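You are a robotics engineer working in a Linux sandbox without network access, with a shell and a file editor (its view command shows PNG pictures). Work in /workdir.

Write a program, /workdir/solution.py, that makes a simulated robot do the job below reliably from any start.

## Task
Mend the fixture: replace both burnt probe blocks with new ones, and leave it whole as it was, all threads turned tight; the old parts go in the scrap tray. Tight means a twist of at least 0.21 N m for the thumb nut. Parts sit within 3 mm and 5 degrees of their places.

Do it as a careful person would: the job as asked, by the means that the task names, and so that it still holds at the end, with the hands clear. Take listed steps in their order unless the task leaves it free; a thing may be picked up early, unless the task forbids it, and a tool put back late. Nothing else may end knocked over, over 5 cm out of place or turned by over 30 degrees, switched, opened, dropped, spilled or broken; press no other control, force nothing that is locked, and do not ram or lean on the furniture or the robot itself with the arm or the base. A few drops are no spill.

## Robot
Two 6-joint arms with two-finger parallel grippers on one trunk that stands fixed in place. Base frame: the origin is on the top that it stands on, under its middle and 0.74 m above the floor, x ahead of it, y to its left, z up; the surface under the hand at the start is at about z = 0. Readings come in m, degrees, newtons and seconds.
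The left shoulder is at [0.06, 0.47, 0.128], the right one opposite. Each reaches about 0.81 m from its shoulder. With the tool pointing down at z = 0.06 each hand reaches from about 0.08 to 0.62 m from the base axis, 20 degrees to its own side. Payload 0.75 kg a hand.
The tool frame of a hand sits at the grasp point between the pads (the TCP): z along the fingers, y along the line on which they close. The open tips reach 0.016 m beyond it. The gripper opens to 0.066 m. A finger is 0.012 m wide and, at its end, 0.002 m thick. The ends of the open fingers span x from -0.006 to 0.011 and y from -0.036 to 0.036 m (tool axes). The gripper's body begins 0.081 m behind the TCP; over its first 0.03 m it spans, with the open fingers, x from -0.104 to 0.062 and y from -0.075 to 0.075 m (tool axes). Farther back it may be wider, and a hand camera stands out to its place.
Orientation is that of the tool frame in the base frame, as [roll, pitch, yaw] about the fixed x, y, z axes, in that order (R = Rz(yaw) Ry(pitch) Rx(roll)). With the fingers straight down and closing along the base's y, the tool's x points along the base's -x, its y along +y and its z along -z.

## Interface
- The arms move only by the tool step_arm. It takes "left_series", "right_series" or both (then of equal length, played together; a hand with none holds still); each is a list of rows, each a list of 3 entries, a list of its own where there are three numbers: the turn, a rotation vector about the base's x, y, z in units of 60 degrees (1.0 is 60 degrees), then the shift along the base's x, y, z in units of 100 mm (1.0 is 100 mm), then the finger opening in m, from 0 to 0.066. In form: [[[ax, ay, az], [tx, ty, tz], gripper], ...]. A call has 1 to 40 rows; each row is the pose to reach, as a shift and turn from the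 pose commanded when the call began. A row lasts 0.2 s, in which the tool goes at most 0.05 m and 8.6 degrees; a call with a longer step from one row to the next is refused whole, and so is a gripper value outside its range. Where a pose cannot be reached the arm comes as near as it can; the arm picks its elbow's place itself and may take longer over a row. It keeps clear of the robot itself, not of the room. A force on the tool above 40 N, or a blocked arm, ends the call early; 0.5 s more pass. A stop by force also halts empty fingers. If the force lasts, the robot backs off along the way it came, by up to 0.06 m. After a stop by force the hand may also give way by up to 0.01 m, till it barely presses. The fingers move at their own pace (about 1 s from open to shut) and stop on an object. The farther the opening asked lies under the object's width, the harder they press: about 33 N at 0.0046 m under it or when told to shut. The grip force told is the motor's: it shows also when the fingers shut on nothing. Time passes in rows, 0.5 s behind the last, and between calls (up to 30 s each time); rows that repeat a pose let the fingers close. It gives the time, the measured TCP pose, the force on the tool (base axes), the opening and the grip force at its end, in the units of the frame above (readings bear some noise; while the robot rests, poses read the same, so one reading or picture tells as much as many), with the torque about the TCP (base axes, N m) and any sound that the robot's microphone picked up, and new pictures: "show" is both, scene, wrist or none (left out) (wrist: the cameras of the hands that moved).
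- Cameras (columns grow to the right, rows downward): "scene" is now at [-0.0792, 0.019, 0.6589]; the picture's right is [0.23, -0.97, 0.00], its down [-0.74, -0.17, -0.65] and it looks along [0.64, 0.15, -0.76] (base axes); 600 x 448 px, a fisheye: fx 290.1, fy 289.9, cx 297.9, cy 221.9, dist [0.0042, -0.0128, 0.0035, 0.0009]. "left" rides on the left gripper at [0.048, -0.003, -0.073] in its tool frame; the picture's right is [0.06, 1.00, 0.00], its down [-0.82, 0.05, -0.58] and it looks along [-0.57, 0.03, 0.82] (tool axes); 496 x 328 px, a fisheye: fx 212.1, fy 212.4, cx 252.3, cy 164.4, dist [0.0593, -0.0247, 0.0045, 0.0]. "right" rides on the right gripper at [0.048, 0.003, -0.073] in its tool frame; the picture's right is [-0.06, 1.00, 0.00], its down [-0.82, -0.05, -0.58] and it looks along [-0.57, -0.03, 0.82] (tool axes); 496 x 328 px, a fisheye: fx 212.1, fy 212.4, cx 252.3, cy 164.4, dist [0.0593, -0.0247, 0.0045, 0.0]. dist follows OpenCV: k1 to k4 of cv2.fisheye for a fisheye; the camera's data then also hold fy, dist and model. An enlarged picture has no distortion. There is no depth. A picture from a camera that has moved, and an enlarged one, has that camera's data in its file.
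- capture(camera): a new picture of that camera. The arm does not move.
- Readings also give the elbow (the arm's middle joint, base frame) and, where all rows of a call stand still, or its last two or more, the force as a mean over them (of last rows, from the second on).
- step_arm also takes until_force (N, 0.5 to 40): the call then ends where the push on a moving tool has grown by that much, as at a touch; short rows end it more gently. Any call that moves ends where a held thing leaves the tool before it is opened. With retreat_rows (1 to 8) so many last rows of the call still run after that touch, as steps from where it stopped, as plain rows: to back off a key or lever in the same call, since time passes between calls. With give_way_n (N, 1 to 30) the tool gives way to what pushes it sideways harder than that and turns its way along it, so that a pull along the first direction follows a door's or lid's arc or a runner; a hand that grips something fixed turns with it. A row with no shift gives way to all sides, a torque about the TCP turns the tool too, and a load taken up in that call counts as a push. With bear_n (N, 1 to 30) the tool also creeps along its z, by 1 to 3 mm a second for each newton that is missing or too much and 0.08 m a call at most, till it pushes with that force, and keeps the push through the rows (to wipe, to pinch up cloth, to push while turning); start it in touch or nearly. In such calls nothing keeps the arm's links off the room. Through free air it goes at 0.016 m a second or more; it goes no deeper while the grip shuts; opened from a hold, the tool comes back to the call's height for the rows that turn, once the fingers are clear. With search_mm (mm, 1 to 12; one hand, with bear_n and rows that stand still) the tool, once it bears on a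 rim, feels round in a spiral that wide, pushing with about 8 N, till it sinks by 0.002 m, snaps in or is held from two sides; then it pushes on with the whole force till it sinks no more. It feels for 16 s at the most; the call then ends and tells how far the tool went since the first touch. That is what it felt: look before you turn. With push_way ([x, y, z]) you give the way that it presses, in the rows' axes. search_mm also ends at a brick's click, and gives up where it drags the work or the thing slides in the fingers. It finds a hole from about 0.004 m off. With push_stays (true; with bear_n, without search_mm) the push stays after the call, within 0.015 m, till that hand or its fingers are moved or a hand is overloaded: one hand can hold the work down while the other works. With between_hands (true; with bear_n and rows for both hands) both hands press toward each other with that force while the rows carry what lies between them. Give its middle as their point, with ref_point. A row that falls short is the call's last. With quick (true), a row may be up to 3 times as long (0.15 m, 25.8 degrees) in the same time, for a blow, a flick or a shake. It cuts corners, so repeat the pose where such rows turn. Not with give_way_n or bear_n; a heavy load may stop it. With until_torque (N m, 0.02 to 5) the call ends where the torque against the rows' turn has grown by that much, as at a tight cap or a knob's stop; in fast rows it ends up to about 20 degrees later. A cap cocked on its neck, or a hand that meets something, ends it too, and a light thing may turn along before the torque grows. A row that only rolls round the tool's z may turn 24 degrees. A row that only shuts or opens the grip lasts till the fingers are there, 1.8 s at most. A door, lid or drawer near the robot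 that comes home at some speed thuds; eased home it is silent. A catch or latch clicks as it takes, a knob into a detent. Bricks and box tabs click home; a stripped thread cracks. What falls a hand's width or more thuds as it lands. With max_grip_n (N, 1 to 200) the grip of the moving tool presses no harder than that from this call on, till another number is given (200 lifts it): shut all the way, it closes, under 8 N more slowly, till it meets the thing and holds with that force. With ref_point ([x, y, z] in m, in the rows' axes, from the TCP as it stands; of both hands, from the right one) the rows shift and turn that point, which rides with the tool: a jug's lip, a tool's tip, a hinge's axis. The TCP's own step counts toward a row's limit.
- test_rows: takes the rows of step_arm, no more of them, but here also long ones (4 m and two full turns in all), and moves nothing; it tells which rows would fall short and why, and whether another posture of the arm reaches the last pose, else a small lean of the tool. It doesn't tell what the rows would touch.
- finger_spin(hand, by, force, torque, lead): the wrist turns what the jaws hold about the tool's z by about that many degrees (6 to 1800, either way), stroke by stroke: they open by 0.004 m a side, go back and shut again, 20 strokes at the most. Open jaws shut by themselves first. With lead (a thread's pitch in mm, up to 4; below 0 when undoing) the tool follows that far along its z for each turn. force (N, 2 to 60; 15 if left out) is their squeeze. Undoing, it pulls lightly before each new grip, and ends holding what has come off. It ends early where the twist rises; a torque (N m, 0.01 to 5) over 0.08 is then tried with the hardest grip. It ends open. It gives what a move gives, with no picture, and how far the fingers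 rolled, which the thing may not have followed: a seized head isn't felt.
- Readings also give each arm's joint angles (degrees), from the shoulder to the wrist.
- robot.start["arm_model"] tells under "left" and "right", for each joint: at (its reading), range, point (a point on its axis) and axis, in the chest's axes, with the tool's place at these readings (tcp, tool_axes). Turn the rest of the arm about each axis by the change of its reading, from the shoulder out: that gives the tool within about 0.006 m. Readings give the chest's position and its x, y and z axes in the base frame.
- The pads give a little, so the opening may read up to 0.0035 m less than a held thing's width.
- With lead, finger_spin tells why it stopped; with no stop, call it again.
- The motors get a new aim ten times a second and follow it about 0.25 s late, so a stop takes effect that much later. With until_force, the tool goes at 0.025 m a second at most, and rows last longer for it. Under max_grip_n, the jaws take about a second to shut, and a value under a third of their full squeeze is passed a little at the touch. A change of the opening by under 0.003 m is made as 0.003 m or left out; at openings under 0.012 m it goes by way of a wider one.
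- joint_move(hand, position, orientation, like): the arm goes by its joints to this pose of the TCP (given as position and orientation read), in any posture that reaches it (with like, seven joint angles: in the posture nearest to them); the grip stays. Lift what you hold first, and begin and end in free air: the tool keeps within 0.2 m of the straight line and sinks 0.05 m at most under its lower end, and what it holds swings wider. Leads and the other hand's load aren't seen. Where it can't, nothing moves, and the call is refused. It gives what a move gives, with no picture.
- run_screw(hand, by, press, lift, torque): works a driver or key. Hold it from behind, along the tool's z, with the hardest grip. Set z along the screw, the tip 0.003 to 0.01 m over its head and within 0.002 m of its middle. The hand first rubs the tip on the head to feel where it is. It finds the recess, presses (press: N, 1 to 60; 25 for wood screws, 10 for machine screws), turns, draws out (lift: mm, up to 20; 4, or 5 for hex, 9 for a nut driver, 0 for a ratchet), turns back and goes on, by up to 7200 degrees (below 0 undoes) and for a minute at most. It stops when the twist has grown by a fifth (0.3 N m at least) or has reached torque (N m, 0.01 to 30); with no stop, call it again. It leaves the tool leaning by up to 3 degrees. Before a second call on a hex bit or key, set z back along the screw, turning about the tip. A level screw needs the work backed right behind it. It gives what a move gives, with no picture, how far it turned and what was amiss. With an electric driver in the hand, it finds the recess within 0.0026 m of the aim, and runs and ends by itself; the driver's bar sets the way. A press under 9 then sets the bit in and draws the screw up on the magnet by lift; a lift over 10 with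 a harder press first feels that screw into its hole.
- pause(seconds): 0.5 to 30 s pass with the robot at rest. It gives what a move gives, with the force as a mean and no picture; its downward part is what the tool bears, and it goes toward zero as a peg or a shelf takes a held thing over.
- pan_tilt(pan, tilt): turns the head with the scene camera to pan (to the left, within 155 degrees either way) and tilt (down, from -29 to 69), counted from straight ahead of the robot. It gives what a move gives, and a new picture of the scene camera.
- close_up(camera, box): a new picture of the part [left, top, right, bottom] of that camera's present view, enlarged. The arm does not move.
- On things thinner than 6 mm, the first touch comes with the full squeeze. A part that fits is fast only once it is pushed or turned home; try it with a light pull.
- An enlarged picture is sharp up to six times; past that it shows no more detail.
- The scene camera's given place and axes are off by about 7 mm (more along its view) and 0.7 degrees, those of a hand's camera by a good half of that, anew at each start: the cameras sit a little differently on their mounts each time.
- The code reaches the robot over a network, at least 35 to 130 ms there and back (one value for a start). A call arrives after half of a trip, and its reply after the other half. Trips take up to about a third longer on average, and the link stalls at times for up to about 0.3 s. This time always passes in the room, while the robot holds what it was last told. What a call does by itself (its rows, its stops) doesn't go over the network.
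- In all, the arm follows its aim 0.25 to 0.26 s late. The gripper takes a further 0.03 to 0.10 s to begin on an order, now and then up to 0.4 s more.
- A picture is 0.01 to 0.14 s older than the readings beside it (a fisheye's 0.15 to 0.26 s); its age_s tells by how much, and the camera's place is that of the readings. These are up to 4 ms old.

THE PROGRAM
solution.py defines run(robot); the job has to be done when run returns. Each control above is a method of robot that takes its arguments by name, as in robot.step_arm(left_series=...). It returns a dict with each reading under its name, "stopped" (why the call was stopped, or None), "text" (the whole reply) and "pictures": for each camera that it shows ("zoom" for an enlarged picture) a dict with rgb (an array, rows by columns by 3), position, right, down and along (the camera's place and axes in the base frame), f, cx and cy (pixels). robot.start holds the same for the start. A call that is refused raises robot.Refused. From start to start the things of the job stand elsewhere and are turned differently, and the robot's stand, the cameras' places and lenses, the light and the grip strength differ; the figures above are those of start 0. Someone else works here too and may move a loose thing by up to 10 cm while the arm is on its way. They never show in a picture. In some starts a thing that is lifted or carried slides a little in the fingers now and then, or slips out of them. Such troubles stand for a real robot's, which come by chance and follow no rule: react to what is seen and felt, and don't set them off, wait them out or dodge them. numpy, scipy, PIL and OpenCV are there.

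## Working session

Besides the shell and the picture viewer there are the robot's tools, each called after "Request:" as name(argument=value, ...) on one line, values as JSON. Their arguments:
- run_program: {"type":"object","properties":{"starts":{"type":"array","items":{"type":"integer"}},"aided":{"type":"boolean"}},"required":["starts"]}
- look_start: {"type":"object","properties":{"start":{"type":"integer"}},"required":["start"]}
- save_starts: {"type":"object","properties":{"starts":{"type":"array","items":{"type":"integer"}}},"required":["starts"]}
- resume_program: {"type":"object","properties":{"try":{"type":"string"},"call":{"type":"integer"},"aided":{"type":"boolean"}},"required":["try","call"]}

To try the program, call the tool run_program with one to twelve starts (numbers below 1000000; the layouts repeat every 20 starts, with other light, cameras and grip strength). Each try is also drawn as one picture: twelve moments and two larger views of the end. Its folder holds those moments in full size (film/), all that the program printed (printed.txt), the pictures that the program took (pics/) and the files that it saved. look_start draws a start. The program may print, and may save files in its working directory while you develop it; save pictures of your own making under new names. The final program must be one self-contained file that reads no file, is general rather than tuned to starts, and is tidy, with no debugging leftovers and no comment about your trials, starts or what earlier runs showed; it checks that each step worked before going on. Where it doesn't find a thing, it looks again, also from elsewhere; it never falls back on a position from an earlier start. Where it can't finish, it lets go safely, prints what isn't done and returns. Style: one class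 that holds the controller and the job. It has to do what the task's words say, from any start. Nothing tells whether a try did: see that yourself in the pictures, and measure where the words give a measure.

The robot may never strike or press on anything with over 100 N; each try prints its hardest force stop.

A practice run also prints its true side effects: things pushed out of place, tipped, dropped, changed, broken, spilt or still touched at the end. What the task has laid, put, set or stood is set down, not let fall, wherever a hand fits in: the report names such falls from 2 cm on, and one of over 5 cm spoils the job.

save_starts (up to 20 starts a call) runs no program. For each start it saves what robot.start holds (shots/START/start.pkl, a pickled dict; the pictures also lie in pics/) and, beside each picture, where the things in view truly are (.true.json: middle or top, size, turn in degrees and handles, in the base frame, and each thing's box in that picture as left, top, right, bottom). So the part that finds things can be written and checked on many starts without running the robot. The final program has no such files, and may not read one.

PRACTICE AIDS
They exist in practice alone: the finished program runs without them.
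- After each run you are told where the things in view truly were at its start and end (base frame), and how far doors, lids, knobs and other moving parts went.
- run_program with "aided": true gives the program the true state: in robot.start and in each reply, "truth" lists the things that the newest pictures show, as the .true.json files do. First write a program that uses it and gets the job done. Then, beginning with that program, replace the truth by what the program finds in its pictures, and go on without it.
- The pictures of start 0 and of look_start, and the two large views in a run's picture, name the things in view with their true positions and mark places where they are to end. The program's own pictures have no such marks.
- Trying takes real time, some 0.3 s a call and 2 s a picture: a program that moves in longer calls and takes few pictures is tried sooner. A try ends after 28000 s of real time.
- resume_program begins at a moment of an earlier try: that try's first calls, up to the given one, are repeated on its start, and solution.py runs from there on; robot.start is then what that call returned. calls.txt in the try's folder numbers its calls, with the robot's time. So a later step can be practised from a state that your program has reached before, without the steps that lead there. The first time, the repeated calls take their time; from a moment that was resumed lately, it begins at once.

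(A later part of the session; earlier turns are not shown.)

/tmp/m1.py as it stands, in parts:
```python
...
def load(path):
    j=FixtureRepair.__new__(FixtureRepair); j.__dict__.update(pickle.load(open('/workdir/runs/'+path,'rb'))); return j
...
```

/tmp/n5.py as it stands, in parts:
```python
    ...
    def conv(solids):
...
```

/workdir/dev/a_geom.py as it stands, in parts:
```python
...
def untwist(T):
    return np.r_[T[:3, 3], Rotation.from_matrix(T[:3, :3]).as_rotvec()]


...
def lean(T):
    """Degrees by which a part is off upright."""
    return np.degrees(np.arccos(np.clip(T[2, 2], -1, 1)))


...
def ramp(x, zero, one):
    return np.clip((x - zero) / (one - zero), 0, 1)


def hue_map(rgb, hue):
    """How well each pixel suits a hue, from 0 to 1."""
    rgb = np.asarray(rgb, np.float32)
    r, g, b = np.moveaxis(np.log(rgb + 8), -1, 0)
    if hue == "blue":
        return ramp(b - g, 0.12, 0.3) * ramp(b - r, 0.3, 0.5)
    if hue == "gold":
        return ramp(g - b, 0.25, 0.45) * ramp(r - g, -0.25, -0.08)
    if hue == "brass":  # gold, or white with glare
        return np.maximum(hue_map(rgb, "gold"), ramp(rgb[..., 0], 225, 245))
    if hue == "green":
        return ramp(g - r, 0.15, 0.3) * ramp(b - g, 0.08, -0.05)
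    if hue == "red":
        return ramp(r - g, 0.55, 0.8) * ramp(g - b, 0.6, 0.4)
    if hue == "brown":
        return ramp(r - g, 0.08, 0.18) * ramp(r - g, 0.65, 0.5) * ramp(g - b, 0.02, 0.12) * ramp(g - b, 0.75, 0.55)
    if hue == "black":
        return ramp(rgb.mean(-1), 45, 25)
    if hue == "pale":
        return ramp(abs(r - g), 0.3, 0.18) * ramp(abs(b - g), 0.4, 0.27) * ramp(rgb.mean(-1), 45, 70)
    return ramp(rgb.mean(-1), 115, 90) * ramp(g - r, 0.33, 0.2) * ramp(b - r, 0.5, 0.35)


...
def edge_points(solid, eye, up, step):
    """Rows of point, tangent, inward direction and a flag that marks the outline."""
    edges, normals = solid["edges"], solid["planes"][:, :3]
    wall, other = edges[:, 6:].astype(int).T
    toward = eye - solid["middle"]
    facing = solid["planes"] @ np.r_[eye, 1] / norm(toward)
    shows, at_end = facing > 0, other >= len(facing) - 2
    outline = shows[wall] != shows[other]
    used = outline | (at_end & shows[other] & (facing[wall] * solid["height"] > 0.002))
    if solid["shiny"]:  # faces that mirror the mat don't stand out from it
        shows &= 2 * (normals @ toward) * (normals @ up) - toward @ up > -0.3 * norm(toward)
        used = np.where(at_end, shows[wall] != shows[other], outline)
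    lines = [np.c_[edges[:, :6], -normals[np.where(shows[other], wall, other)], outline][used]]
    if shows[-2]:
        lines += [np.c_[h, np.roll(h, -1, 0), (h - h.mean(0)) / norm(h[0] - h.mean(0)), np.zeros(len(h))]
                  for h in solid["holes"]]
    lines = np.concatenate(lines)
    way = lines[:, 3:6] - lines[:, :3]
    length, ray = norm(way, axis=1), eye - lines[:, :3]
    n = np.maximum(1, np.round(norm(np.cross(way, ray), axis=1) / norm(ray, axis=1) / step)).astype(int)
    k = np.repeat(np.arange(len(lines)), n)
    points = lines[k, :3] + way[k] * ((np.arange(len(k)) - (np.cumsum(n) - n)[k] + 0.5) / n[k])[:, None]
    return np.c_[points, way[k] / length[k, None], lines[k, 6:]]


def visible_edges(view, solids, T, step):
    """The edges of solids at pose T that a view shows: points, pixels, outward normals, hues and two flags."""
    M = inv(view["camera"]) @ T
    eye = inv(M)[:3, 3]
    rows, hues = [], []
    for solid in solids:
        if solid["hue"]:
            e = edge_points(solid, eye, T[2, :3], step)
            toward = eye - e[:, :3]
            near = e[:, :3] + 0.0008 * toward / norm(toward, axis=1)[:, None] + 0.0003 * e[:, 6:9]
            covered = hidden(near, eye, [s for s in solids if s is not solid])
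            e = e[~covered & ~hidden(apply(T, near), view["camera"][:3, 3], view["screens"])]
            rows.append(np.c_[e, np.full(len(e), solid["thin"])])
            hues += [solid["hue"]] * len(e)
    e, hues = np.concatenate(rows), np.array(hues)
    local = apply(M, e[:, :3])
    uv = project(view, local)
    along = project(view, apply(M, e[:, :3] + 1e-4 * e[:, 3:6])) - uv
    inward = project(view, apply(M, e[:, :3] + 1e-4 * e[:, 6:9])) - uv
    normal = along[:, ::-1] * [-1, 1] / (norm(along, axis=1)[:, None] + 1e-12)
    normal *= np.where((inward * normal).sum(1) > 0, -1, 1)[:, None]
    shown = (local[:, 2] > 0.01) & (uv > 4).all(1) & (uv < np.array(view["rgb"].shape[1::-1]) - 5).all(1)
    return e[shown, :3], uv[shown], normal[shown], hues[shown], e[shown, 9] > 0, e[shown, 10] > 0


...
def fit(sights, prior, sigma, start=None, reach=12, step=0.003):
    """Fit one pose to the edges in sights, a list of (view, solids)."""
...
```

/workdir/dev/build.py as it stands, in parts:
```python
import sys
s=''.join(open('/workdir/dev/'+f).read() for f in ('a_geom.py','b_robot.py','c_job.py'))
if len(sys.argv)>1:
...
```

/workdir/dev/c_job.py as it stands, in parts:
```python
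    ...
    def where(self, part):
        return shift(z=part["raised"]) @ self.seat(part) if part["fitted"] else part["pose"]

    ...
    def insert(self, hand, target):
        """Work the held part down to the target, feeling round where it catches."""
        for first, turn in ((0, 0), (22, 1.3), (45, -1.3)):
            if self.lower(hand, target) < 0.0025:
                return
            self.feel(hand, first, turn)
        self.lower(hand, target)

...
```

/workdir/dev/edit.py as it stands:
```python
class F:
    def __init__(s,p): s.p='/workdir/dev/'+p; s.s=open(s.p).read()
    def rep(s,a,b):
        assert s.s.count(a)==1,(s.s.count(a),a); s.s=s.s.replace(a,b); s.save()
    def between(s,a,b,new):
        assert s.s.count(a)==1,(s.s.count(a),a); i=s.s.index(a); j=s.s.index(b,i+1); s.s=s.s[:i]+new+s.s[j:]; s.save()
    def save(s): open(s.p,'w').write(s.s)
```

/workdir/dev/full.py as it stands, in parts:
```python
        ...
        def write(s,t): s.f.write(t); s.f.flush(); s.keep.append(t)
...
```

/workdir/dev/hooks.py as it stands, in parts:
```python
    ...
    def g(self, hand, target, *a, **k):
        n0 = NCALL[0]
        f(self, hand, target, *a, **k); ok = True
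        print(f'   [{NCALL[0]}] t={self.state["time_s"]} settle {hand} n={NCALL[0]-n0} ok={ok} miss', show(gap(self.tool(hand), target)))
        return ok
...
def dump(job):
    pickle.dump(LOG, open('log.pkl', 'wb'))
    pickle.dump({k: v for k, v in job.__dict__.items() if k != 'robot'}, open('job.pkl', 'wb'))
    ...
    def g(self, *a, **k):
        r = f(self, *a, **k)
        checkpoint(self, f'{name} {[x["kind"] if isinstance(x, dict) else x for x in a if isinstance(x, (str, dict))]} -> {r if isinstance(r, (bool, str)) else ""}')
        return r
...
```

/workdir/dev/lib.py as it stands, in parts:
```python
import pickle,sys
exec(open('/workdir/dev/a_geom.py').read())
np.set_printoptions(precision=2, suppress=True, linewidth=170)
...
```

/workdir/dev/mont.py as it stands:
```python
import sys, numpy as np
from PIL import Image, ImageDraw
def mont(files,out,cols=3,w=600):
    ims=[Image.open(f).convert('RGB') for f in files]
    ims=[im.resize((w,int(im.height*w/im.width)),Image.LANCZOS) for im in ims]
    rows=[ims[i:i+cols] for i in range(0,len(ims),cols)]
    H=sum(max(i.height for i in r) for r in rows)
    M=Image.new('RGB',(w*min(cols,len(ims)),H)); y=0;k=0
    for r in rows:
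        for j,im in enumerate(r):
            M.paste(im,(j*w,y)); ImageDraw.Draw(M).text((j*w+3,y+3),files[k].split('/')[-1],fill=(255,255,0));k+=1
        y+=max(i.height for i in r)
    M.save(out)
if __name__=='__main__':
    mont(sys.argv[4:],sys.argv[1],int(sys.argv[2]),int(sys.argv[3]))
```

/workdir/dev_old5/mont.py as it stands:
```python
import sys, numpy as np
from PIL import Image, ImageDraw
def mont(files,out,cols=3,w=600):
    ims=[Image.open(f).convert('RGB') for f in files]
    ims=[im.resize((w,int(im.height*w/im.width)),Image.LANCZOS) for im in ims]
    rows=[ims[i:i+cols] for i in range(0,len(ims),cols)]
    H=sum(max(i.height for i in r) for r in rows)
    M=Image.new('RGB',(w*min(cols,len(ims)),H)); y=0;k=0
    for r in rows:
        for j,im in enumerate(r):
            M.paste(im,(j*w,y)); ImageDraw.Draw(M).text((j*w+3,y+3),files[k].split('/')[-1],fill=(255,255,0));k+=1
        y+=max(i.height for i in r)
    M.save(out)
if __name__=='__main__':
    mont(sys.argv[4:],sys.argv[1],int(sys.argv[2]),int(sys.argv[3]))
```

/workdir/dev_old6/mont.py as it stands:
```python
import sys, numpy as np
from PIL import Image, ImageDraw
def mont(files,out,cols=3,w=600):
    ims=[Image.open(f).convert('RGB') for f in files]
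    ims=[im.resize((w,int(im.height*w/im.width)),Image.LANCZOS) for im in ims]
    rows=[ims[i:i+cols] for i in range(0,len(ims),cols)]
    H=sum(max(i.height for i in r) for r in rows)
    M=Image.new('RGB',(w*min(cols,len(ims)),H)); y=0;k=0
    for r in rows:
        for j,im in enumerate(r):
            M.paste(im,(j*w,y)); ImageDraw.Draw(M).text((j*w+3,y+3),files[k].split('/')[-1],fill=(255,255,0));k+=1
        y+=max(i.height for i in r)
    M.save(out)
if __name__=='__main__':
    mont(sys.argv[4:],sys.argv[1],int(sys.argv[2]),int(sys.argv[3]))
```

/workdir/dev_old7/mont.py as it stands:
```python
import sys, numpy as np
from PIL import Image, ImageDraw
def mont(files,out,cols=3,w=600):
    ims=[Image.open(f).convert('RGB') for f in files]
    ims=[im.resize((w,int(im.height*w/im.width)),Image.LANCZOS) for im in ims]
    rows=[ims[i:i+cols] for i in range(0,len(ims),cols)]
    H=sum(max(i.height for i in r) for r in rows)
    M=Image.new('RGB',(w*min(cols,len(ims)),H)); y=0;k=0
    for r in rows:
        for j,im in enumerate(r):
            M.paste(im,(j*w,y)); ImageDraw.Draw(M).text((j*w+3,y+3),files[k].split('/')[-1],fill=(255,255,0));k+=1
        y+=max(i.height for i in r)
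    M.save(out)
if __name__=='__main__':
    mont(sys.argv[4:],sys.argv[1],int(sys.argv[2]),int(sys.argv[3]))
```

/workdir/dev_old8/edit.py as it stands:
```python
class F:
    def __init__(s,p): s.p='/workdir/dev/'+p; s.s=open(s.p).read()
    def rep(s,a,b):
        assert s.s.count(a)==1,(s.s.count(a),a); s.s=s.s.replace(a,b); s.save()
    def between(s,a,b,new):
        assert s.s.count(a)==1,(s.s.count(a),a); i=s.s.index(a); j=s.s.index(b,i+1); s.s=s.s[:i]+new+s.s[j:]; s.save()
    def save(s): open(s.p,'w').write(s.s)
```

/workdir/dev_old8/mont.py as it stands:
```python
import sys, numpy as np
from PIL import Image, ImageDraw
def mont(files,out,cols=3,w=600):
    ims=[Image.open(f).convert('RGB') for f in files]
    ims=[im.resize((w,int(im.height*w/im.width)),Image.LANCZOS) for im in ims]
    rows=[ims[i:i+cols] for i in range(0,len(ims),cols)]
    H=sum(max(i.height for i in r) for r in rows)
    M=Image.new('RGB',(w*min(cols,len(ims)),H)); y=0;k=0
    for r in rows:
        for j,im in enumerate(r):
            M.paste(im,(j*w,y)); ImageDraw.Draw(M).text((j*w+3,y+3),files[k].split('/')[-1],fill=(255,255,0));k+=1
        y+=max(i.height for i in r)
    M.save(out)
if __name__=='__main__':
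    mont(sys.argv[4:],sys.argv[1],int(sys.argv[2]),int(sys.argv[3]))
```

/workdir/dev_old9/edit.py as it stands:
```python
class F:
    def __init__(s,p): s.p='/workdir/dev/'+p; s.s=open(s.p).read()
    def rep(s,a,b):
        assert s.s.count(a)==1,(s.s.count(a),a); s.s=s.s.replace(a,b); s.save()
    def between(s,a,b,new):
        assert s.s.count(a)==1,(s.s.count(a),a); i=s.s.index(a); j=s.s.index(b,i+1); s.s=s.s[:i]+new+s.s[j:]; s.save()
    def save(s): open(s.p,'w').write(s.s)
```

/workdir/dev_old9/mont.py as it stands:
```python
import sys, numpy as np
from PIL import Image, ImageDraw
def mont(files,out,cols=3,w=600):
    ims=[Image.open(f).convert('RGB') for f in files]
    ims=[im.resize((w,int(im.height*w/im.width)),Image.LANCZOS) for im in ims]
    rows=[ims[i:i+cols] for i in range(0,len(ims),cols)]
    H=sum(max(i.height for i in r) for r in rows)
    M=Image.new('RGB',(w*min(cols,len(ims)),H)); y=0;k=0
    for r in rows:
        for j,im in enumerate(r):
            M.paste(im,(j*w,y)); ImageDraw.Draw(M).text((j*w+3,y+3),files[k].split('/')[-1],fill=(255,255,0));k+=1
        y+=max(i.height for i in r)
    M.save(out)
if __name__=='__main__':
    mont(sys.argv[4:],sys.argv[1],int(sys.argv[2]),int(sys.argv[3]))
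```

View /tmp/m.png

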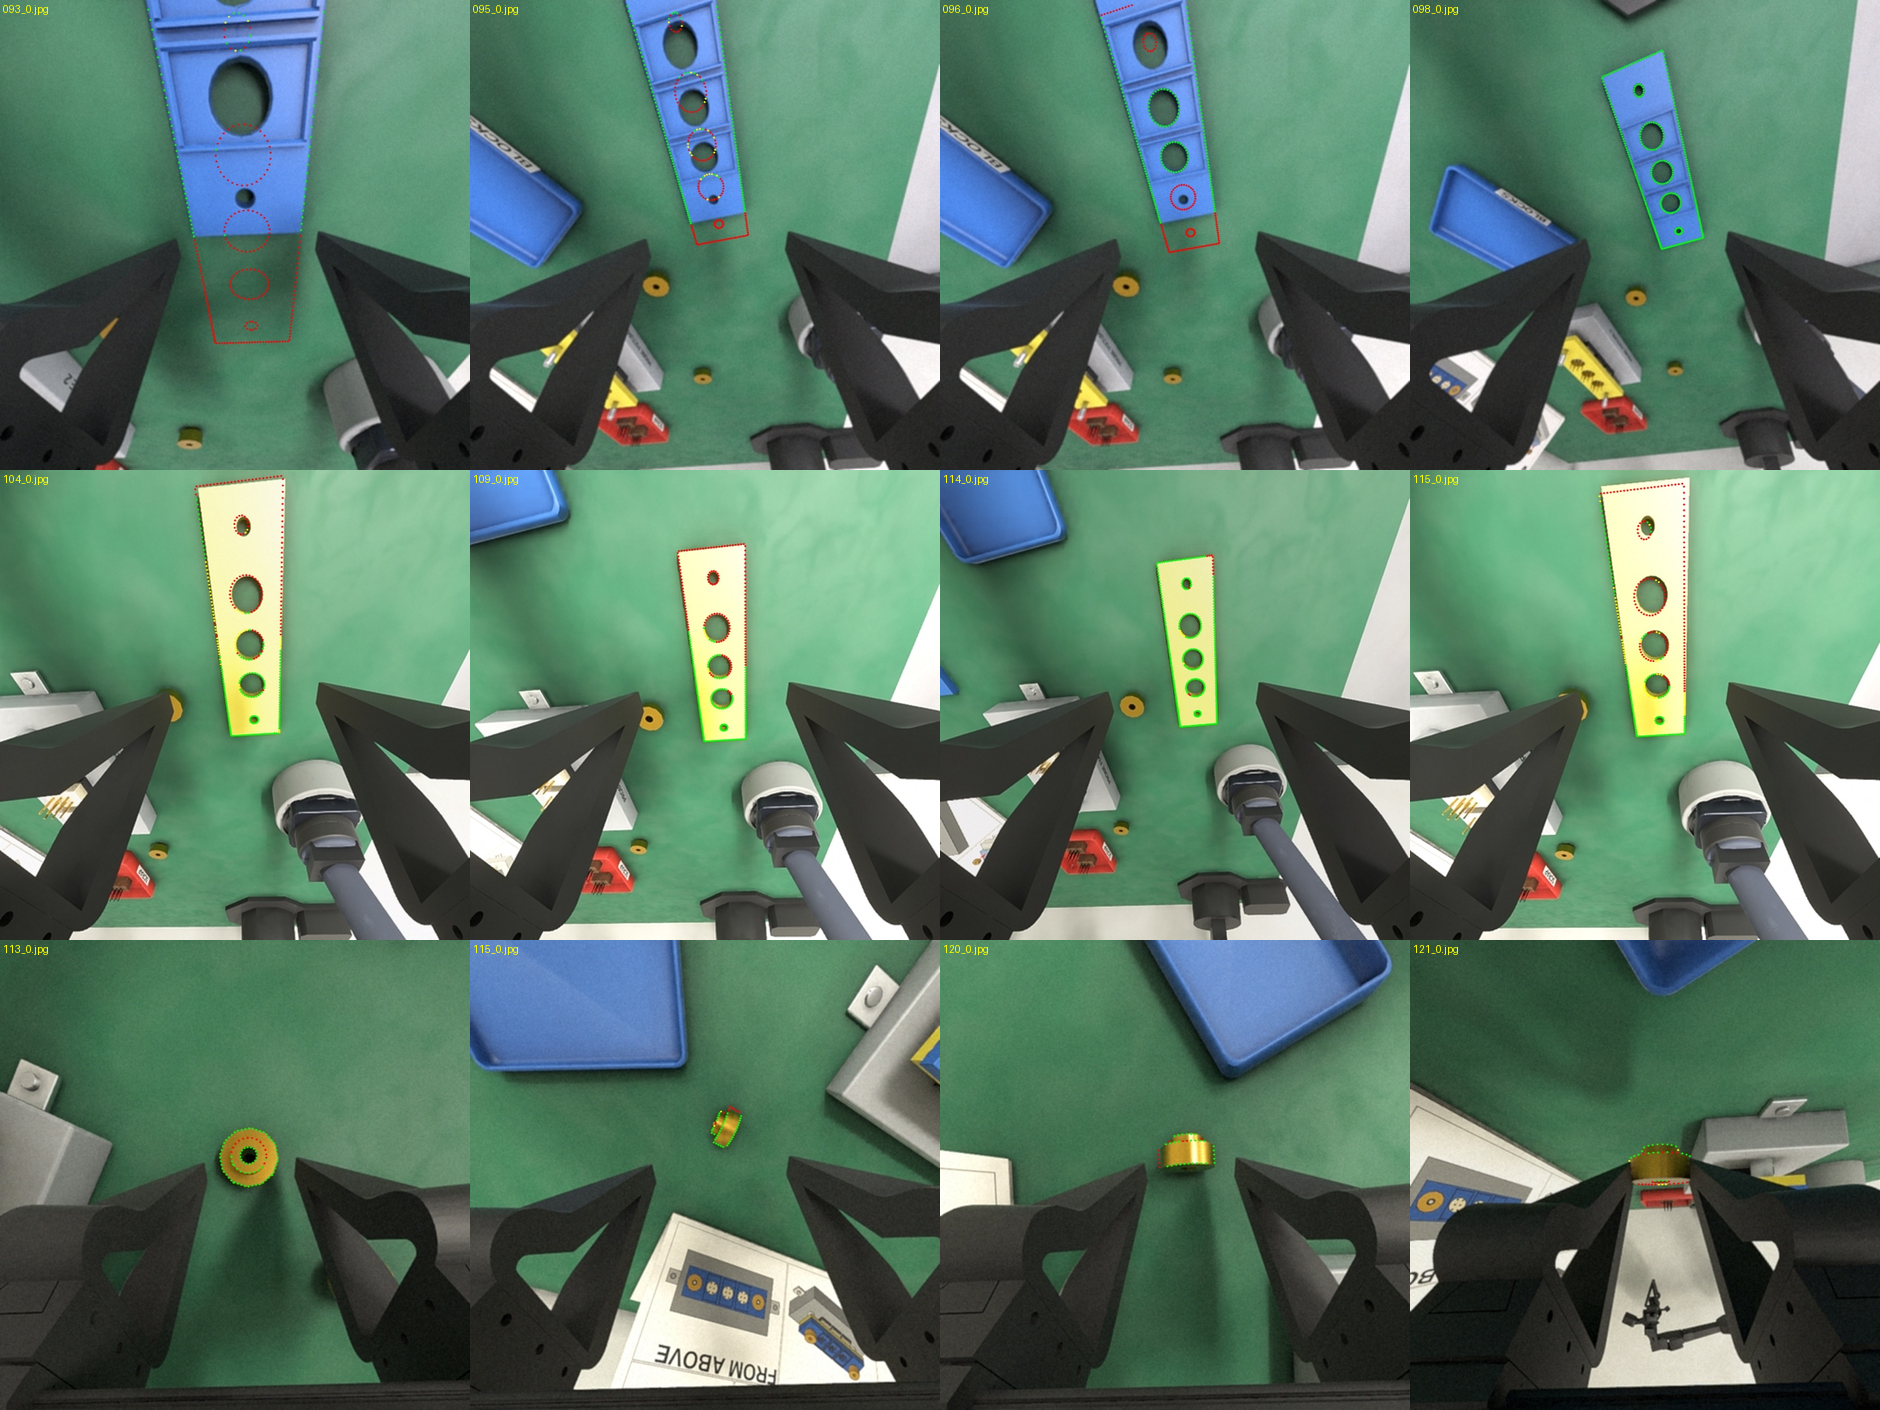

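```bash
cd /workdir; cat > /tmp/c1.py <<'E'
import cv2,numpy as np
def px(f,pts):
    im=cv2.imread(f)[...,::-1].astype(float)
    for x,y in pts:
        c=im[y-2:y+3,x-2:x+3].mean((0,1)); r,g,b=np.log(c+8)
        print(f[-40:],(x,y),c.round(),'r-g %.2f g-b %.2f'%(r-g,g-b))
s=496/380
px('runs/057_start116/pics/187_zoom.png',[(int(x*s),int(y*s)) for x,y in ((195,165),(180,180),(195,195),(195,140),(160,175),(225,180))])
px('runs/057_start116/pics/231_zoom.png',[(int(x*s),int(y*s)) for x,y in ((195,172),(180,188),(195,203),(195,150),(160,190))])
px('runs/057_start115/pics/407_zoom.png',[(int(x*s),int(y*s)) for x,y in ((220,15),(215,60),(215,120),(210,190),(30,190))])
px('runs/057_start115/pics/476_zoom.png',[(int(x*s),int(y*s)) for x,y in ((240,10),(225,60),(215,140))])
E
python3 /tmp/c1.py
cat > /tmp/idx.py <<'E'
import glob,re,pickle,os
rows=[]
for f in sorted(glob.glob('/workdir/runs/0[3-5]*/log.txt')):
    d=os.path.dirname(f)
    if int(os.path.basename(d)[:3])<34: continue
    for l in open(f):
        m=re.match(r'\s+\[(\d+)\] fit#(\d+) (\w+) share ([\d.]+)',l)
        if m:
            p=f'{d}/fits/{int(m[2]):03d}.pkl'
            if not os.path.exists(p): continue
            sights=pickle.load(open(p,'rb'))[0]
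            hues=tuple(sorted({s['hue'] for s in sights[0][1] if s['hue'] and not s.get('thin')}))
            rows.append((p,int(m[1]),m[3],float(m[4]),hues))
pickle.dump(rows,open('/tmp/idx.pkl','wb'))
import collections
for k,v in sorted(collections.Counter((r[2],r[4]) for r in rows).items()): print(k,v)
E
time python3 /tmp/idx.py
```

```text
runs/057_start116/pics/187_zoom.png (254, 215) [46. 54.  7.] r-g -0.14 g-b 1.40
runs/057_start116/pics/187_zoom.png (234, 234) [58. 65. 11.] r-g -0.10 g-b 1.36
runs/057_start116/pics/187_zoom.png (254, 254) [70. 70. 13.] r-g -0.00 g-b 1.28
runs/057_start116/pics/187_zoom.png (254, 182) [59. 85. 66.] r-g -0.32 g-b 0.23
runs/057_start116/pics/187_zoom.png (208, 228) [123. 159. 130.] r-g -0.24 g-b 0.19
runs/057_start116/pics/187_zoom.png (293, 234) [ 91. 136. 103.] r-g -0.38 g-b 0.26
runs/057_start116/pics/231_zoom.png (254, 224) [38. 48.  6.] r-g -0.20 g-b 1.41
runs/057_start116/pics/231_zoom.png (234, 245) [54. 59.  9.] r-g -0.08 g-b 1.37
runs/057_start116/pics/231_zoom.png (254, 264) [73. 71. 14.] r-g 0.02 g-b 1.26
runs/057_start116/pics/231_zoom.png (254, 195) [ 69. 100.  77.] r-g -0.33 g-b 0.24
runs/057_start116/pics/231_zoom.png (208, 248) [111. 147. 119.] r-g -0.27 g-b 0.20
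runs/057_start115/pics/407_zoom.png (287, 19) [255. 255. 232.] r-g 0.00 g-b 0.09
runs/057_start115/pics/407_zoom.png (280, 78) [255. 255. 220.] r-g -0.00 g-b 0.14
runs/057_start115/pics/407_zoom.png (280, 156) [255. 255. 198.] r-g 0.00 g-b 0.24
runs/057_start115/pics/407_zoom.png (274, 248) [255. 255. 163.] r-g -0.00 g-b 0.43
runs/057_start115/pics/407_zoom.png (39, 248) [207. 206. 199.] r-g 0.00 g-b 0.03
runs/057_start115/pics/476_zoom.png (313, 13) [255. 255. 239.] r-g -0.00 g-b 0.06
runs/057_start115/pics/476_zoom.png (293, 78) [255. 255. 221.] r-g -0.00 g-b 0.14
runs/057_start115/pics/476_zoom.png (280, 182) [255. 255. 178.] r-g 0.00 g-b 0.35
('calibrate_camera', ('dark',)) 106
('find_fixture', ('blue', 'brass', 'dark', 'gold', 'pale')) 53
('sight_fixture', ('blue', 'brass', 'dark', 'gold', 'pale')) 1230
('sight_fixture', ('blue', 'dark', 'gold', 'pale')) 214
('sight_fixture', ('brown', 'dark', 'pale')) 206
('sight_fixture', ('dark', 'gold', 'pale')) 195
('sight_fixture', ('dark', 'pale')) 2406
('sight_held', ('blue',)) 275
('sight_held', ('brass',)) 424
('sight_held', ('brown',)) 137
('sight_held', ('gold',)) 219
('sight_held', ('pale',)) 311
('sight_loose', ('blue',)) 451
('sight_loose', ('brass',)) 341
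('sight_loose', ('brown',)) 277
('sight_loose', ('gold',)) 314
('sight_loose', ('pale',)) 535
('sight_loose', ('red',)) 278
('sight_seated', ('blue',)) 68
('sight_seated', ('brass',)) 216
('sight_seated', ('gold',)) 84
('sight_seated', ('pale',)) 108
real	0m32.879s
user	0m3.380s
sys	0m3.272s
```

```bash
cd /workdir; cat > /tmp/rg.py <<'E'
# regression over saved fits: python3 /tmp/rg.py variant filter
import pickle,sys,importlib.util,numpy as np
def load(path,name):
    s=importlib.util.spec_from_file_location(name,path); m=importlib.util.module_from_spec(s); s.loader.exec_module(m); return m
OLD=load('/workdir/clean_057.py','old')
def build():
    open('/tmp/new.py','w').write(''.join(open('/workdir/dev/'+f).read() for f in ('a_geom.py','b_robot.py','c_job.py')))
    return load('/tmp/new.py','new')
rows=pickle.load(open('/tmp/idx.pkl','rb'))
def compare(NEW,pick,conv=lambda s:s,step_=1):
    out=[]
    for r in [r for r in rows if pick(r)][::step_]:
        sights,prior,sigma,start,reach,step=pickle.load(open(r[0],'rb'))
        if 'shiny' not in sights[0][1][0]: continue
        a=OLD.fit(sights,prior,sigma,start,reach,step)
        b=NEW.fit([(v,[conv(s) for s in sol]) for v,sol in sights],prior,sigma,start,reach,step)
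        d=OLD.untwist(np.linalg.inv(a.pose)@b.pose)
        out.append((r[0][14:],r[2],a.share,b.share,1000*np.linalg.norm(d[:3]),np.degrees(np.linalg.norm(d[3:5])),OLD.lean(a.pose)))
    return out
def report(out,n=14):
    for who in sorted({o[1] for o in out}):
        o=[x for x in out if x[1]==who]; A=np.array([x[2:] for x in o]); g=A[:,0]>.66
        print(who,len(o),'good',g.sum(),'share old/new p1,p10,p50',np.percentile(A[g,0],[1,10,50]).round(2),np.percentile(A[g,1],[1,10,50]).round(2),'shift mm p50,p99,max',np.percentile(A[g,2],[50,99,100]).round(2),'rose over .66:',((A[:,0]<=.66)&(A[:,1]>.66)).sum(),'fell:',((A[:,0]>.66)&(A[:,1]<=.66)).sum())
    for x in sorted([x for x in out if max(x[2:4])>.55],key=lambda x:-abs(x[3]-x[2]))[:n]: print('  ',x[0],x[1],'%.2f -> %.2f shift %.1f tilt %.1f lean %.0f'%x[2:])
E
cd dev; python3 - <<'E'
from edit import F
f=F('a_geom.py')
f.rep('''    if solid["shiny"]:  # faces that mirror the mat don't stand out from it
        shows &= 2 * (normals @ toward) * (normals @ up) - toward @ up > -0.3 * norm(toward)
''','''    if solid["shiny"]:  # faces that mirror the mat hardly stand out from it, but for an end in full view
        bright = 2 * (normals @ toward) * (normals @ up) - toward @ up > -0.3 * norm(toward)
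        shows &= bright | np.r_[np.zeros(len(facing) - 2, bool), facing[-2:] > 0.6]
''')
f.rep('''    if hue == "brass":  # gold, or white with glare
        return np.maximum(hue_map(rgb, "gold"), ramp(rgb[..., 0], 225, 245))
''','''    if hue == "brass":  # gold, white with glare, or olive with the mat's image
        return np.max([hue_map(rgb, "gold"), ramp(rgb[..., 0], 225, 245), ramp(g - b, 0.85, 1.1)], 0)
''')
E
cat > /tmp/t20.py <<'E'
import sys; sys.path.insert(0,'/tmp')
from rg import *
NEW=build()
report(compare(NEW,lambda r:r[4]==('brass',)),25)
E
time python3 /tmp/t20.py
```

```text
sight_held 424 good 417 share old/new p1,p10,p50 [0.9  0.94 0.98] [0.84 0.94 0.98] shift mm p50,p99,max [0.   0.28 1.51] rose over .66: 0 fell: 4
sight_loose 341 good 314 share old/new p1,p10,p50 [0.84 0.97 0.99] [0.84 0.97 0.99] shift mm p50,p99,max [0.   0.09 1.04] rose over .66: 0 fell: 0
sight_seated 216 good 209 share old/new p1,p10,p50 [0.88 0.93 0.97] [0.88 0.93 0.97] shift mm p50,p99,max [0. 0. 0.] rose over .66: 0 fell: 0
   056_start104/fits/026.pkl sight_held 1.00 -> 0.25 shift 1.5 tilt 1.4 lean 180
   041_start88/fits/026.pkl sight_held 0.98 -> 0.52 shift 1.3 tilt 3.1 lean 178
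   041_start89/fits/026.pkl sight_held 0.58 -> 0.13 shift 1.7 tilt 0.6 lean 179
   036_start59/fits/025.pkl sight_held 0.88 -> 0.52 shift 1.1 tilt 3.2 lean 178
   040_start84/fits/025.pkl sight_held 0.92 -> 0.57 shift 0.5 tilt 2.6 lean 179
   040_start74/fits/049.pkl sight_loose 0.86 -> 0.98 shift 1.0 tilt 0.7 lean 94
   056_start102/fits/020.pkl sight_held 1.00 -> 0.92 shift 0.3 tilt 0.4 lean 178
   041_start96/fits/026.pkl sight_held 0.98 -> 0.94 shift 0.1 tilt 0.0 lean 179
   040_start74/fits/038.pkl sight_loose 0.78 -> 0.76 shift 0.1 tilt 0.1 lean 91
   041_start94/fits/026.pkl sight_held 1.00 -> 0.98 shift 0.1 tilt 0.1 lean 178
   058_start115/fits/026.pkl sight_held 0.98 -> 0.96 shift 0.1 tilt 0.1 lean 180
   056_start102/fits/026.pkl sight_held 0.98 -> 1.00 shift 0.1 tilt 0.0 lean 178
   058_start116/fits/026.pkl sight_held 0.98 -> 1.00 shift 0.0 tilt 0.0 lean 180
   040_start85/fits/025.pkl sight_held 0.96 -> 0.98 shift 0.0 tilt 0.0 lean 179
   036_start51/fits/025.pkl sight_held 1.00 -> 0.98 shift 0.0 tilt 0.0 lean 179
   041_start94/fits/020.pkl sight_held 0.98 -> 0.97 shift 0.0 tilt 0.0 lean 179
   040_start71/fits/025.pkl sight_held 0.90 -> 0.92 shift 0.1 tilt 0.1 lean 179
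   041_start95/fits/027.pkl sight_loose 0.97 -> 0.99 shift 0.0 tilt 0.0 lean 0
   056_start100/fits/026.pkl sight_held 0.97 -> 0.96 shift 0.1 tilt 0.0 lean 179
   056_start104/fits/020.pkl sight_held 0.98 -> 0.98 shift 0.1 tilt 0.0 lean 180
   034_start31/fits/001.pkl sight_loose 0.88 -> 0.88 shift 0.0 tilt 0.0 lean 0
   034_start31/fits/002.pkl sight_loose 1.00 -> 1.00 shift 0.0 tilt 0.0 lean 180
   034_start31/fits/003.pkl sight_loose 1.00 -> 1.00 shift 0.0 tilt 0.0 lean 180
   034_start31/fits/004.pkl sight_held 1.00 -> 1.00 shift 0.0 tilt 0.0 lean 130
   034_start31/fits/006.pkl sight_loose 1.00 -> 1.00 shift 0.0 tilt 0.0 lean 0
real	0m27.914s
user	0m27.163s
sys	0m0.451s
```

```bash
cd /workdir; python3 dev/mont.py /tmp/m.png 4 470 runs/056_start104/fits/026_0.jpg runs/041_start88/fits/026_0.jpg runs/041_start89/fits/026_0.jpg runs/036_start59/fits/025_0.jpg runs/040_start84/fits/025_0.jpg runs/040_start74/fits/049_0.jpg runs/040_start74/fits/038_0.jpg runs/056_start102/fits/020_0.jpg; diff dev_old9/a_geom.py dev/a_geom.py
```

```text
298,299c298,299
<     if hue == "brass":  # gold, or white with glare
<         return np.maximum(hue_map(rgb, "gold"), ramp(rgb[..., 0], 225, 245))
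---
>     if hue == "brass":  # gold, white with glare, or olive with the mat's image
>         return np.max([hue_map(rgb, "gold"), ramp(rgb[..., 0], 225, 245), ramp(g - b, 0.85, 1.1)], 0)
347,348c347,349
<     if solid["shiny"]:  # faces that mirror the mat don't stand out from it
<         shows &= 2 * (normals @ toward) * (normals @ up) - toward @ up > -0.3 * norm(toward)
---
>     if solid["shiny"]:  # faces that mirror the mat hardly stand out from it, but for an end in full view
>         bright = 2 * (normals @ toward) * (normals @ up) - toward @ up > -0.3 * norm(toward)
>         shows &= bright | np.r_[np.zeros(len(facing) - 2, bool), facing[-2:] > 0.6]
```

View /tmp/m.png

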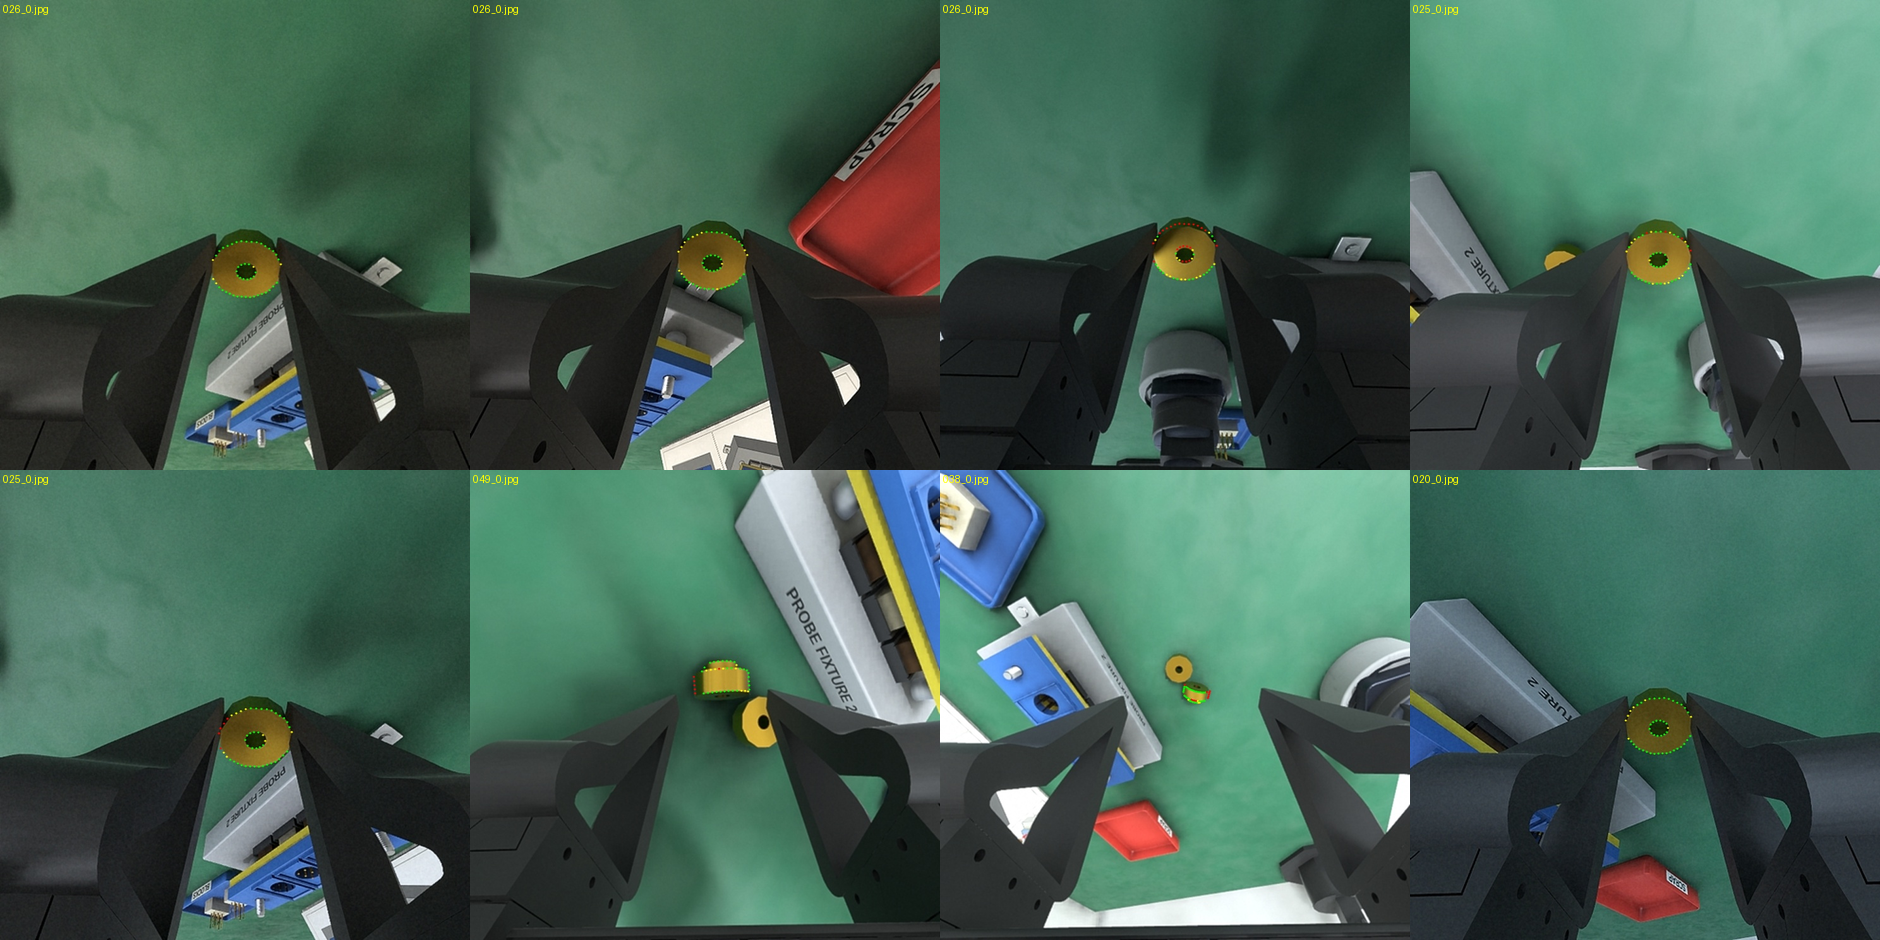

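```bash
cd /workdir; cp dev_old9/a_geom.py dev/a_geom.py; cd dev; python3 - <<'E'
from edit import F
f=F('a_geom.py')
f.rep('''    """Rows of point, tangent, inward direction and a flag that marks the outline."""
    edges, normals = solid["edges"], solid["planes"][:, :3]
''','''    """Rows of point, tangent, inward direction and a flag that marks the outline; and the hue inside."""
    edges, normals, hue = solid["edges"], solid["planes"][:, :3], solid["hue"]
''')
f.rep('''    if solid["shiny"]:  # faces that mirror the mat don't stand out from it
        shows &= 2 * (normals @ toward) * (normals @ up) - toward @ up > -0.3 * norm(toward)
        used = np.where(at_end, shows[wall] != shows[other], outline)
''','''    if solid["shiny"]:  # faces that mirror the mat are dim; they are used only where one fills the view
        dim = 2 * (normals @ toward) * (normals @ up) - toward @ up < -0.3 * norm(toward)
        if (dim & (facing > 0.6))[-2:].any():
            hue = "olive"
        else:
            shows &= ~dim
            used = np.where(at_end, shows[wall] != shows[other], outline)
''')
f.rep('''    return np.c_[points, way[k] / length[k, None], lines[k, 6:]]
''','''    return np.c_[points, way[k] / length[k, None], lines[k, 6:]], hue
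''')
f.rep('''            e = edge_points(solid, eye, T[2, :3], step)
''','''            e, hue = edge_points(solid, eye, T[2, :3], step)
''')
f.rep('''            hues += [solid["hue"]] * len(e)
''','''            hues += [hue] * len(e)
''')
f.rep('''    if hue == "green":
''','''    if hue == "olive":  # brass, also where it mirrors the mat
        return np.maximum(hue_map(rgb, "brass"), ramp(g - b, 0.7, 1.0))
    if hue == "green":
''')
E
time python3 /tmp/t20.py | head -12
cat > /tmp/t21.py <<'E'
import sys; sys.path.insert(0,'/tmp')
from rg import *
NEW=build()
def conv(s):
    return dict(s,hue='brass') if s['hue']=='gold' and not s['thin'] else s
report(compare(NEW,lambda r:r[4]==('gold',),conv),25)
report(compare(NEW,lambda r:'gold' in r[4] and len(r[4])>1 and r[2]!='x',conv,4),10)
E
time python3 /tmp/t21.py
```

```text
sight_held 424 good 417 share old/new p1,p10,p50 [0.9  0.94 0.98] [0.9  0.94 0.98] shift mm p50,p99,max [0. 0. 0.] rose over .66: 0 fell: 0
sight_loose 341 good 314 share old/new p1,p10,p50 [0.84 0.97 0.99] [0.84 0.97 0.99] shift mm p50,p99,max [0. 0. 0.] rose over .66: 0 fell: 0
sight_seated 216 good 209 share old/new p1,p10,p50 [0.88 0.93 0.97] [0.88 0.93 0.97] shift mm p50,p99,max [0. 0. 0.] rose over .66: 0 fell: 0
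   034_start31/fits/001.pkl sight_loose 0.88 -> 0.88 shift 0.0 tilt 0.0 lean 0
   034_start31/fits/002.pkl sight_loose 1.00 -> 1.00 shift 0.0 tilt 0.0 lean 180
   034_start31/fits/003.pkl sight_loose 1.00 -> 1.00 shift 0.0 tilt 0.0 lean 180
   034_start31/fits/004.pkl sight_held 1.00 -> 1.00 shift 0.0 tilt 0.0 lean 130
   034_start31/fits/006.pkl sight_loose 1.00 -> 1.00 shift 0.0 tilt 0.0 lean 0
   034_start31/fits/007.pkl sight_loose 1.00 -> 1.00 shift 0.0 tilt 0.0 lean 1
   034_start31/fits/008.pkl sight_loose 1.00 -> 1.00 shift 0.0 tilt 0.0 lean 0
   034_start31/fits/009.pkl sight_held 1.00 -> 1.00 shift 0.0 tilt 0.0 lean 179
   034_start31/fits/010.pkl sight_held 0.94 -> 0.94 shift 0.0 tilt 0.0 lean 180
sight_held 219 good 217 share old/new p1,p10,p50 [0.92 0.94 0.97] [0.92 0.94 0.97] shift mm p50,p99,max [0.   0.03 1.43] rose over .66: 0 fell: 1
sight_loose 314 good 246 share old/new p1,p10,p50 [0.75 0.95 0.99] [0.78 0.96 0.99] shift mm p50,p99,max [0.   0.13 1.39] rose over .66: 4 fell: 0
sight_seated 84 good 54 share old/new p1,p10,p50 [0.81 0.92 0.94] [0.82 0.92 0.94] shift mm p50,p99,max [0.   0.02 0.02] rose over .66: 0 fell: 0
   058_start115/fits/118.pkl sight_loose 0.52 -> 1.00 shift 3.8 tilt 0.2 lean 0
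   056_start100/fits/064.pkl sight_held 0.98 -> 0.54 shift 1.4 tilt 2.1 lean 176
   058_start115/fits/115.pkl sight_loose 0.56 -> 0.99 shift 3.7 tilt 0.6 lean 0
   058_start115/fits/109.pkl sight_loose 0.57 -> 0.99 shift 0.6 tilt 0.1 lean 0
   058_start115/fits/104.pkl sight_loose 0.65 -> 0.99 shift 1.4 tilt 0.3 lean 0
   058_start115/fits/122.pkl sight_loose 0.66 -> 0.97 shift 1.4 tilt 0.4 lean 0
   058_start115/fits/127.pkl sight_loose 0.78 -> 0.99 shift 0.2 tilt 0.0 lean 0
   058_start115/fits/039.pkl sight_loose 0.79 -> 0.99 shift 0.1 tilt 0.0 lean 0
   042_start90/fits/057.pkl sight_loose 0.78 -> 0.98 shift 0.1 tilt 0.3 lean 10
   058_start115/fits/121.pkl sight_loose 0.85 -> 1.00 shift 0.1 tilt 0.1 lean 0
   040_start74/fits/112.pkl sight_held 0.97 -> 0.90 shift 0.5 tilt 0.3 lean 180
   036_start51/fits/035.pkl sight_held 0.91 -> 0.99 shift 0.0 tilt 0.1 lean 178
   041_start95/fits/039.pkl sight_loose 0.96 -> 1.00 shift 0.0 tilt 0.0 lean 1
   041_start95/fits/089.pkl sight_loose 0.96 -> 1.00 shift 0.1 tilt 0.1 lean 0
   056_start99/fits/090.pkl sight_loose 0.95 -> 0.99 shift 0.0 tilt 0.0 lean 0
   049_start90/fits/009.pkl sight_loose 0.96 -> 1.00 shift 0.1 tilt 0.0 lean 0
   041_start95/fits/090.pkl sight_loose 0.96 -> 0.99 shift 0.0 tilt 0.0 lean 0
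   049_start90/fits/011.pkl sight_loose 0.96 -> 0.99 shift 0.0 tilt 0.0 lean 0
   040_start74/fits/111.pkl sight_loose 0.97 -> 0.99 shift 0.0 tilt 0.0 lean 0
   058_start115/fits/114.pkl sight_loose 0.97 -> 0.99 shift 0.0 tilt 0.0 lean 0
   036_start59/fits/080.pkl sight_loose 0.97 -> 0.99 shift 0.0 tilt 0.0 lean 0
   056_start99/fits/039.pkl sight_loose 0.98 -> 0.99 shift 0.0 tilt 0.0 lean 0
   058_start115/fits/038.pkl sight_held 0.99 -> 1.00 shift 0.0 tilt 0.0 lean 179
   041_start95/fits/038.pkl sight_held 0.97 -> 0.98 shift 0.0 tilt 0.0 lean 179
   058_start116/fits/086.pkl sight_held 0.94 -> 0.95 shift 0.0 tilt 0.0 lean 179
find_fixture 14 good 14 share old/new p1,p10,p50 [0.83 0.84 0.86] [0.83 0.84 0.86] shift mm p50,p99,max [0. 0. 0.] rose over .66: 0 fell: 0
sight_fixture 409 good 400 share old/new p1,p10,p50 [0.83 0.9  0.95] [0.83 0.9  0.95] shift mm p50,p99,max [0.   0.   0.04] rose over .66: 0 fell: 0
   036_start51/fits/096.pkl sight_fixture 0.98 -> 0.99 shift 0.0 tilt 0.0 lean 0
   041_start98/fits/132.pkl sight_fixture 0.91 -> 0.91 shift 0.0 tilt 0.0 lean 0
   034_start31/fits/011.pkl sight_fixture 0.93 -> 0.93 shift 0.0 tilt 0.0 lean 0
   035_start31/fits/011.pkl sight_fixture 0.94 -> 0.94 shift 0.0 tilt 0.0 lean 0
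   035_start31/fits/021.pkl sight_fixture 0.91 -> 0.91 shift 0.0 tilt 0.0 lean 0
   036_start51/fits/004.pkl sight_fixture 0.96 -> 0.96 shift 0.0 tilt 0.0 lean 10
   036_start51/fits/012.pkl sight_fixture 0.95 -> 0.95 shift 0.0 tilt 0.0 lean 0
   036_start51/fits/021.pkl sight_fixture 0.96 -> 0.96 shift 0.0 tilt 0.0 lean 0
   036_start51/fits/031.pkl sight_fixture 1.00 -> 1.00 shift 0.0 tilt 0.0 lean 0
   036_start51/fits/106.pkl sight_fixture 0.92 -> 0.92 shift 0.0 tilt 0.0 lean 0
real	0m32.657s
user	0m30.614s
sys	0m0.889s

real	2m58.595s
user	2m54.585s
sys	0m1.077s
```

```bash
cd /workdir; python3 dev/mont.py /tmp/m.png 3 560 runs/056_start100/fits/064_0.jpg runs/040_start74/fits/112_0.jpg runs/042_start90/fits/057_0.jpg; cat > /tmp/c2.py <<'E'
import pickle,numpy as np,sys
sys.path.insert(0,'/tmp')
from rg import *
for f in ('056_start100/fits/064','040_start74/fits/112','058_start115/fits/118','042_start90/fits/057'):
    rgb=pickle.load(open(f'/workdir/runs/{f}.pkl','rb'))[0][0][0]['rgb'].astype(float)
    k=rgb[...,0]>235; r,g,b=np.log(rgb[k]+8).T
    print(f,k.sum(),np.histogram(g-b,[-1,0,.02,.04,.06,.08,.1,.15,.25,.45,9])[0])
E
python3 /tmp/c2.py
```

```text
056_start100/fits/064 33222 [  171  2247   582    68   140   161   287     0     0 29566]
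040_start74/fits/112 42528 [  687  9578   211   190   155   223   483   195   412 30394]
058_start115/fits/118 26417 [  658 11422  1441  1260  2621   421  1266  4104  3210    14]
042_start90/fits/057 18661 [  409  2893   146   118   129   398   902  1057  2189 10420]
```

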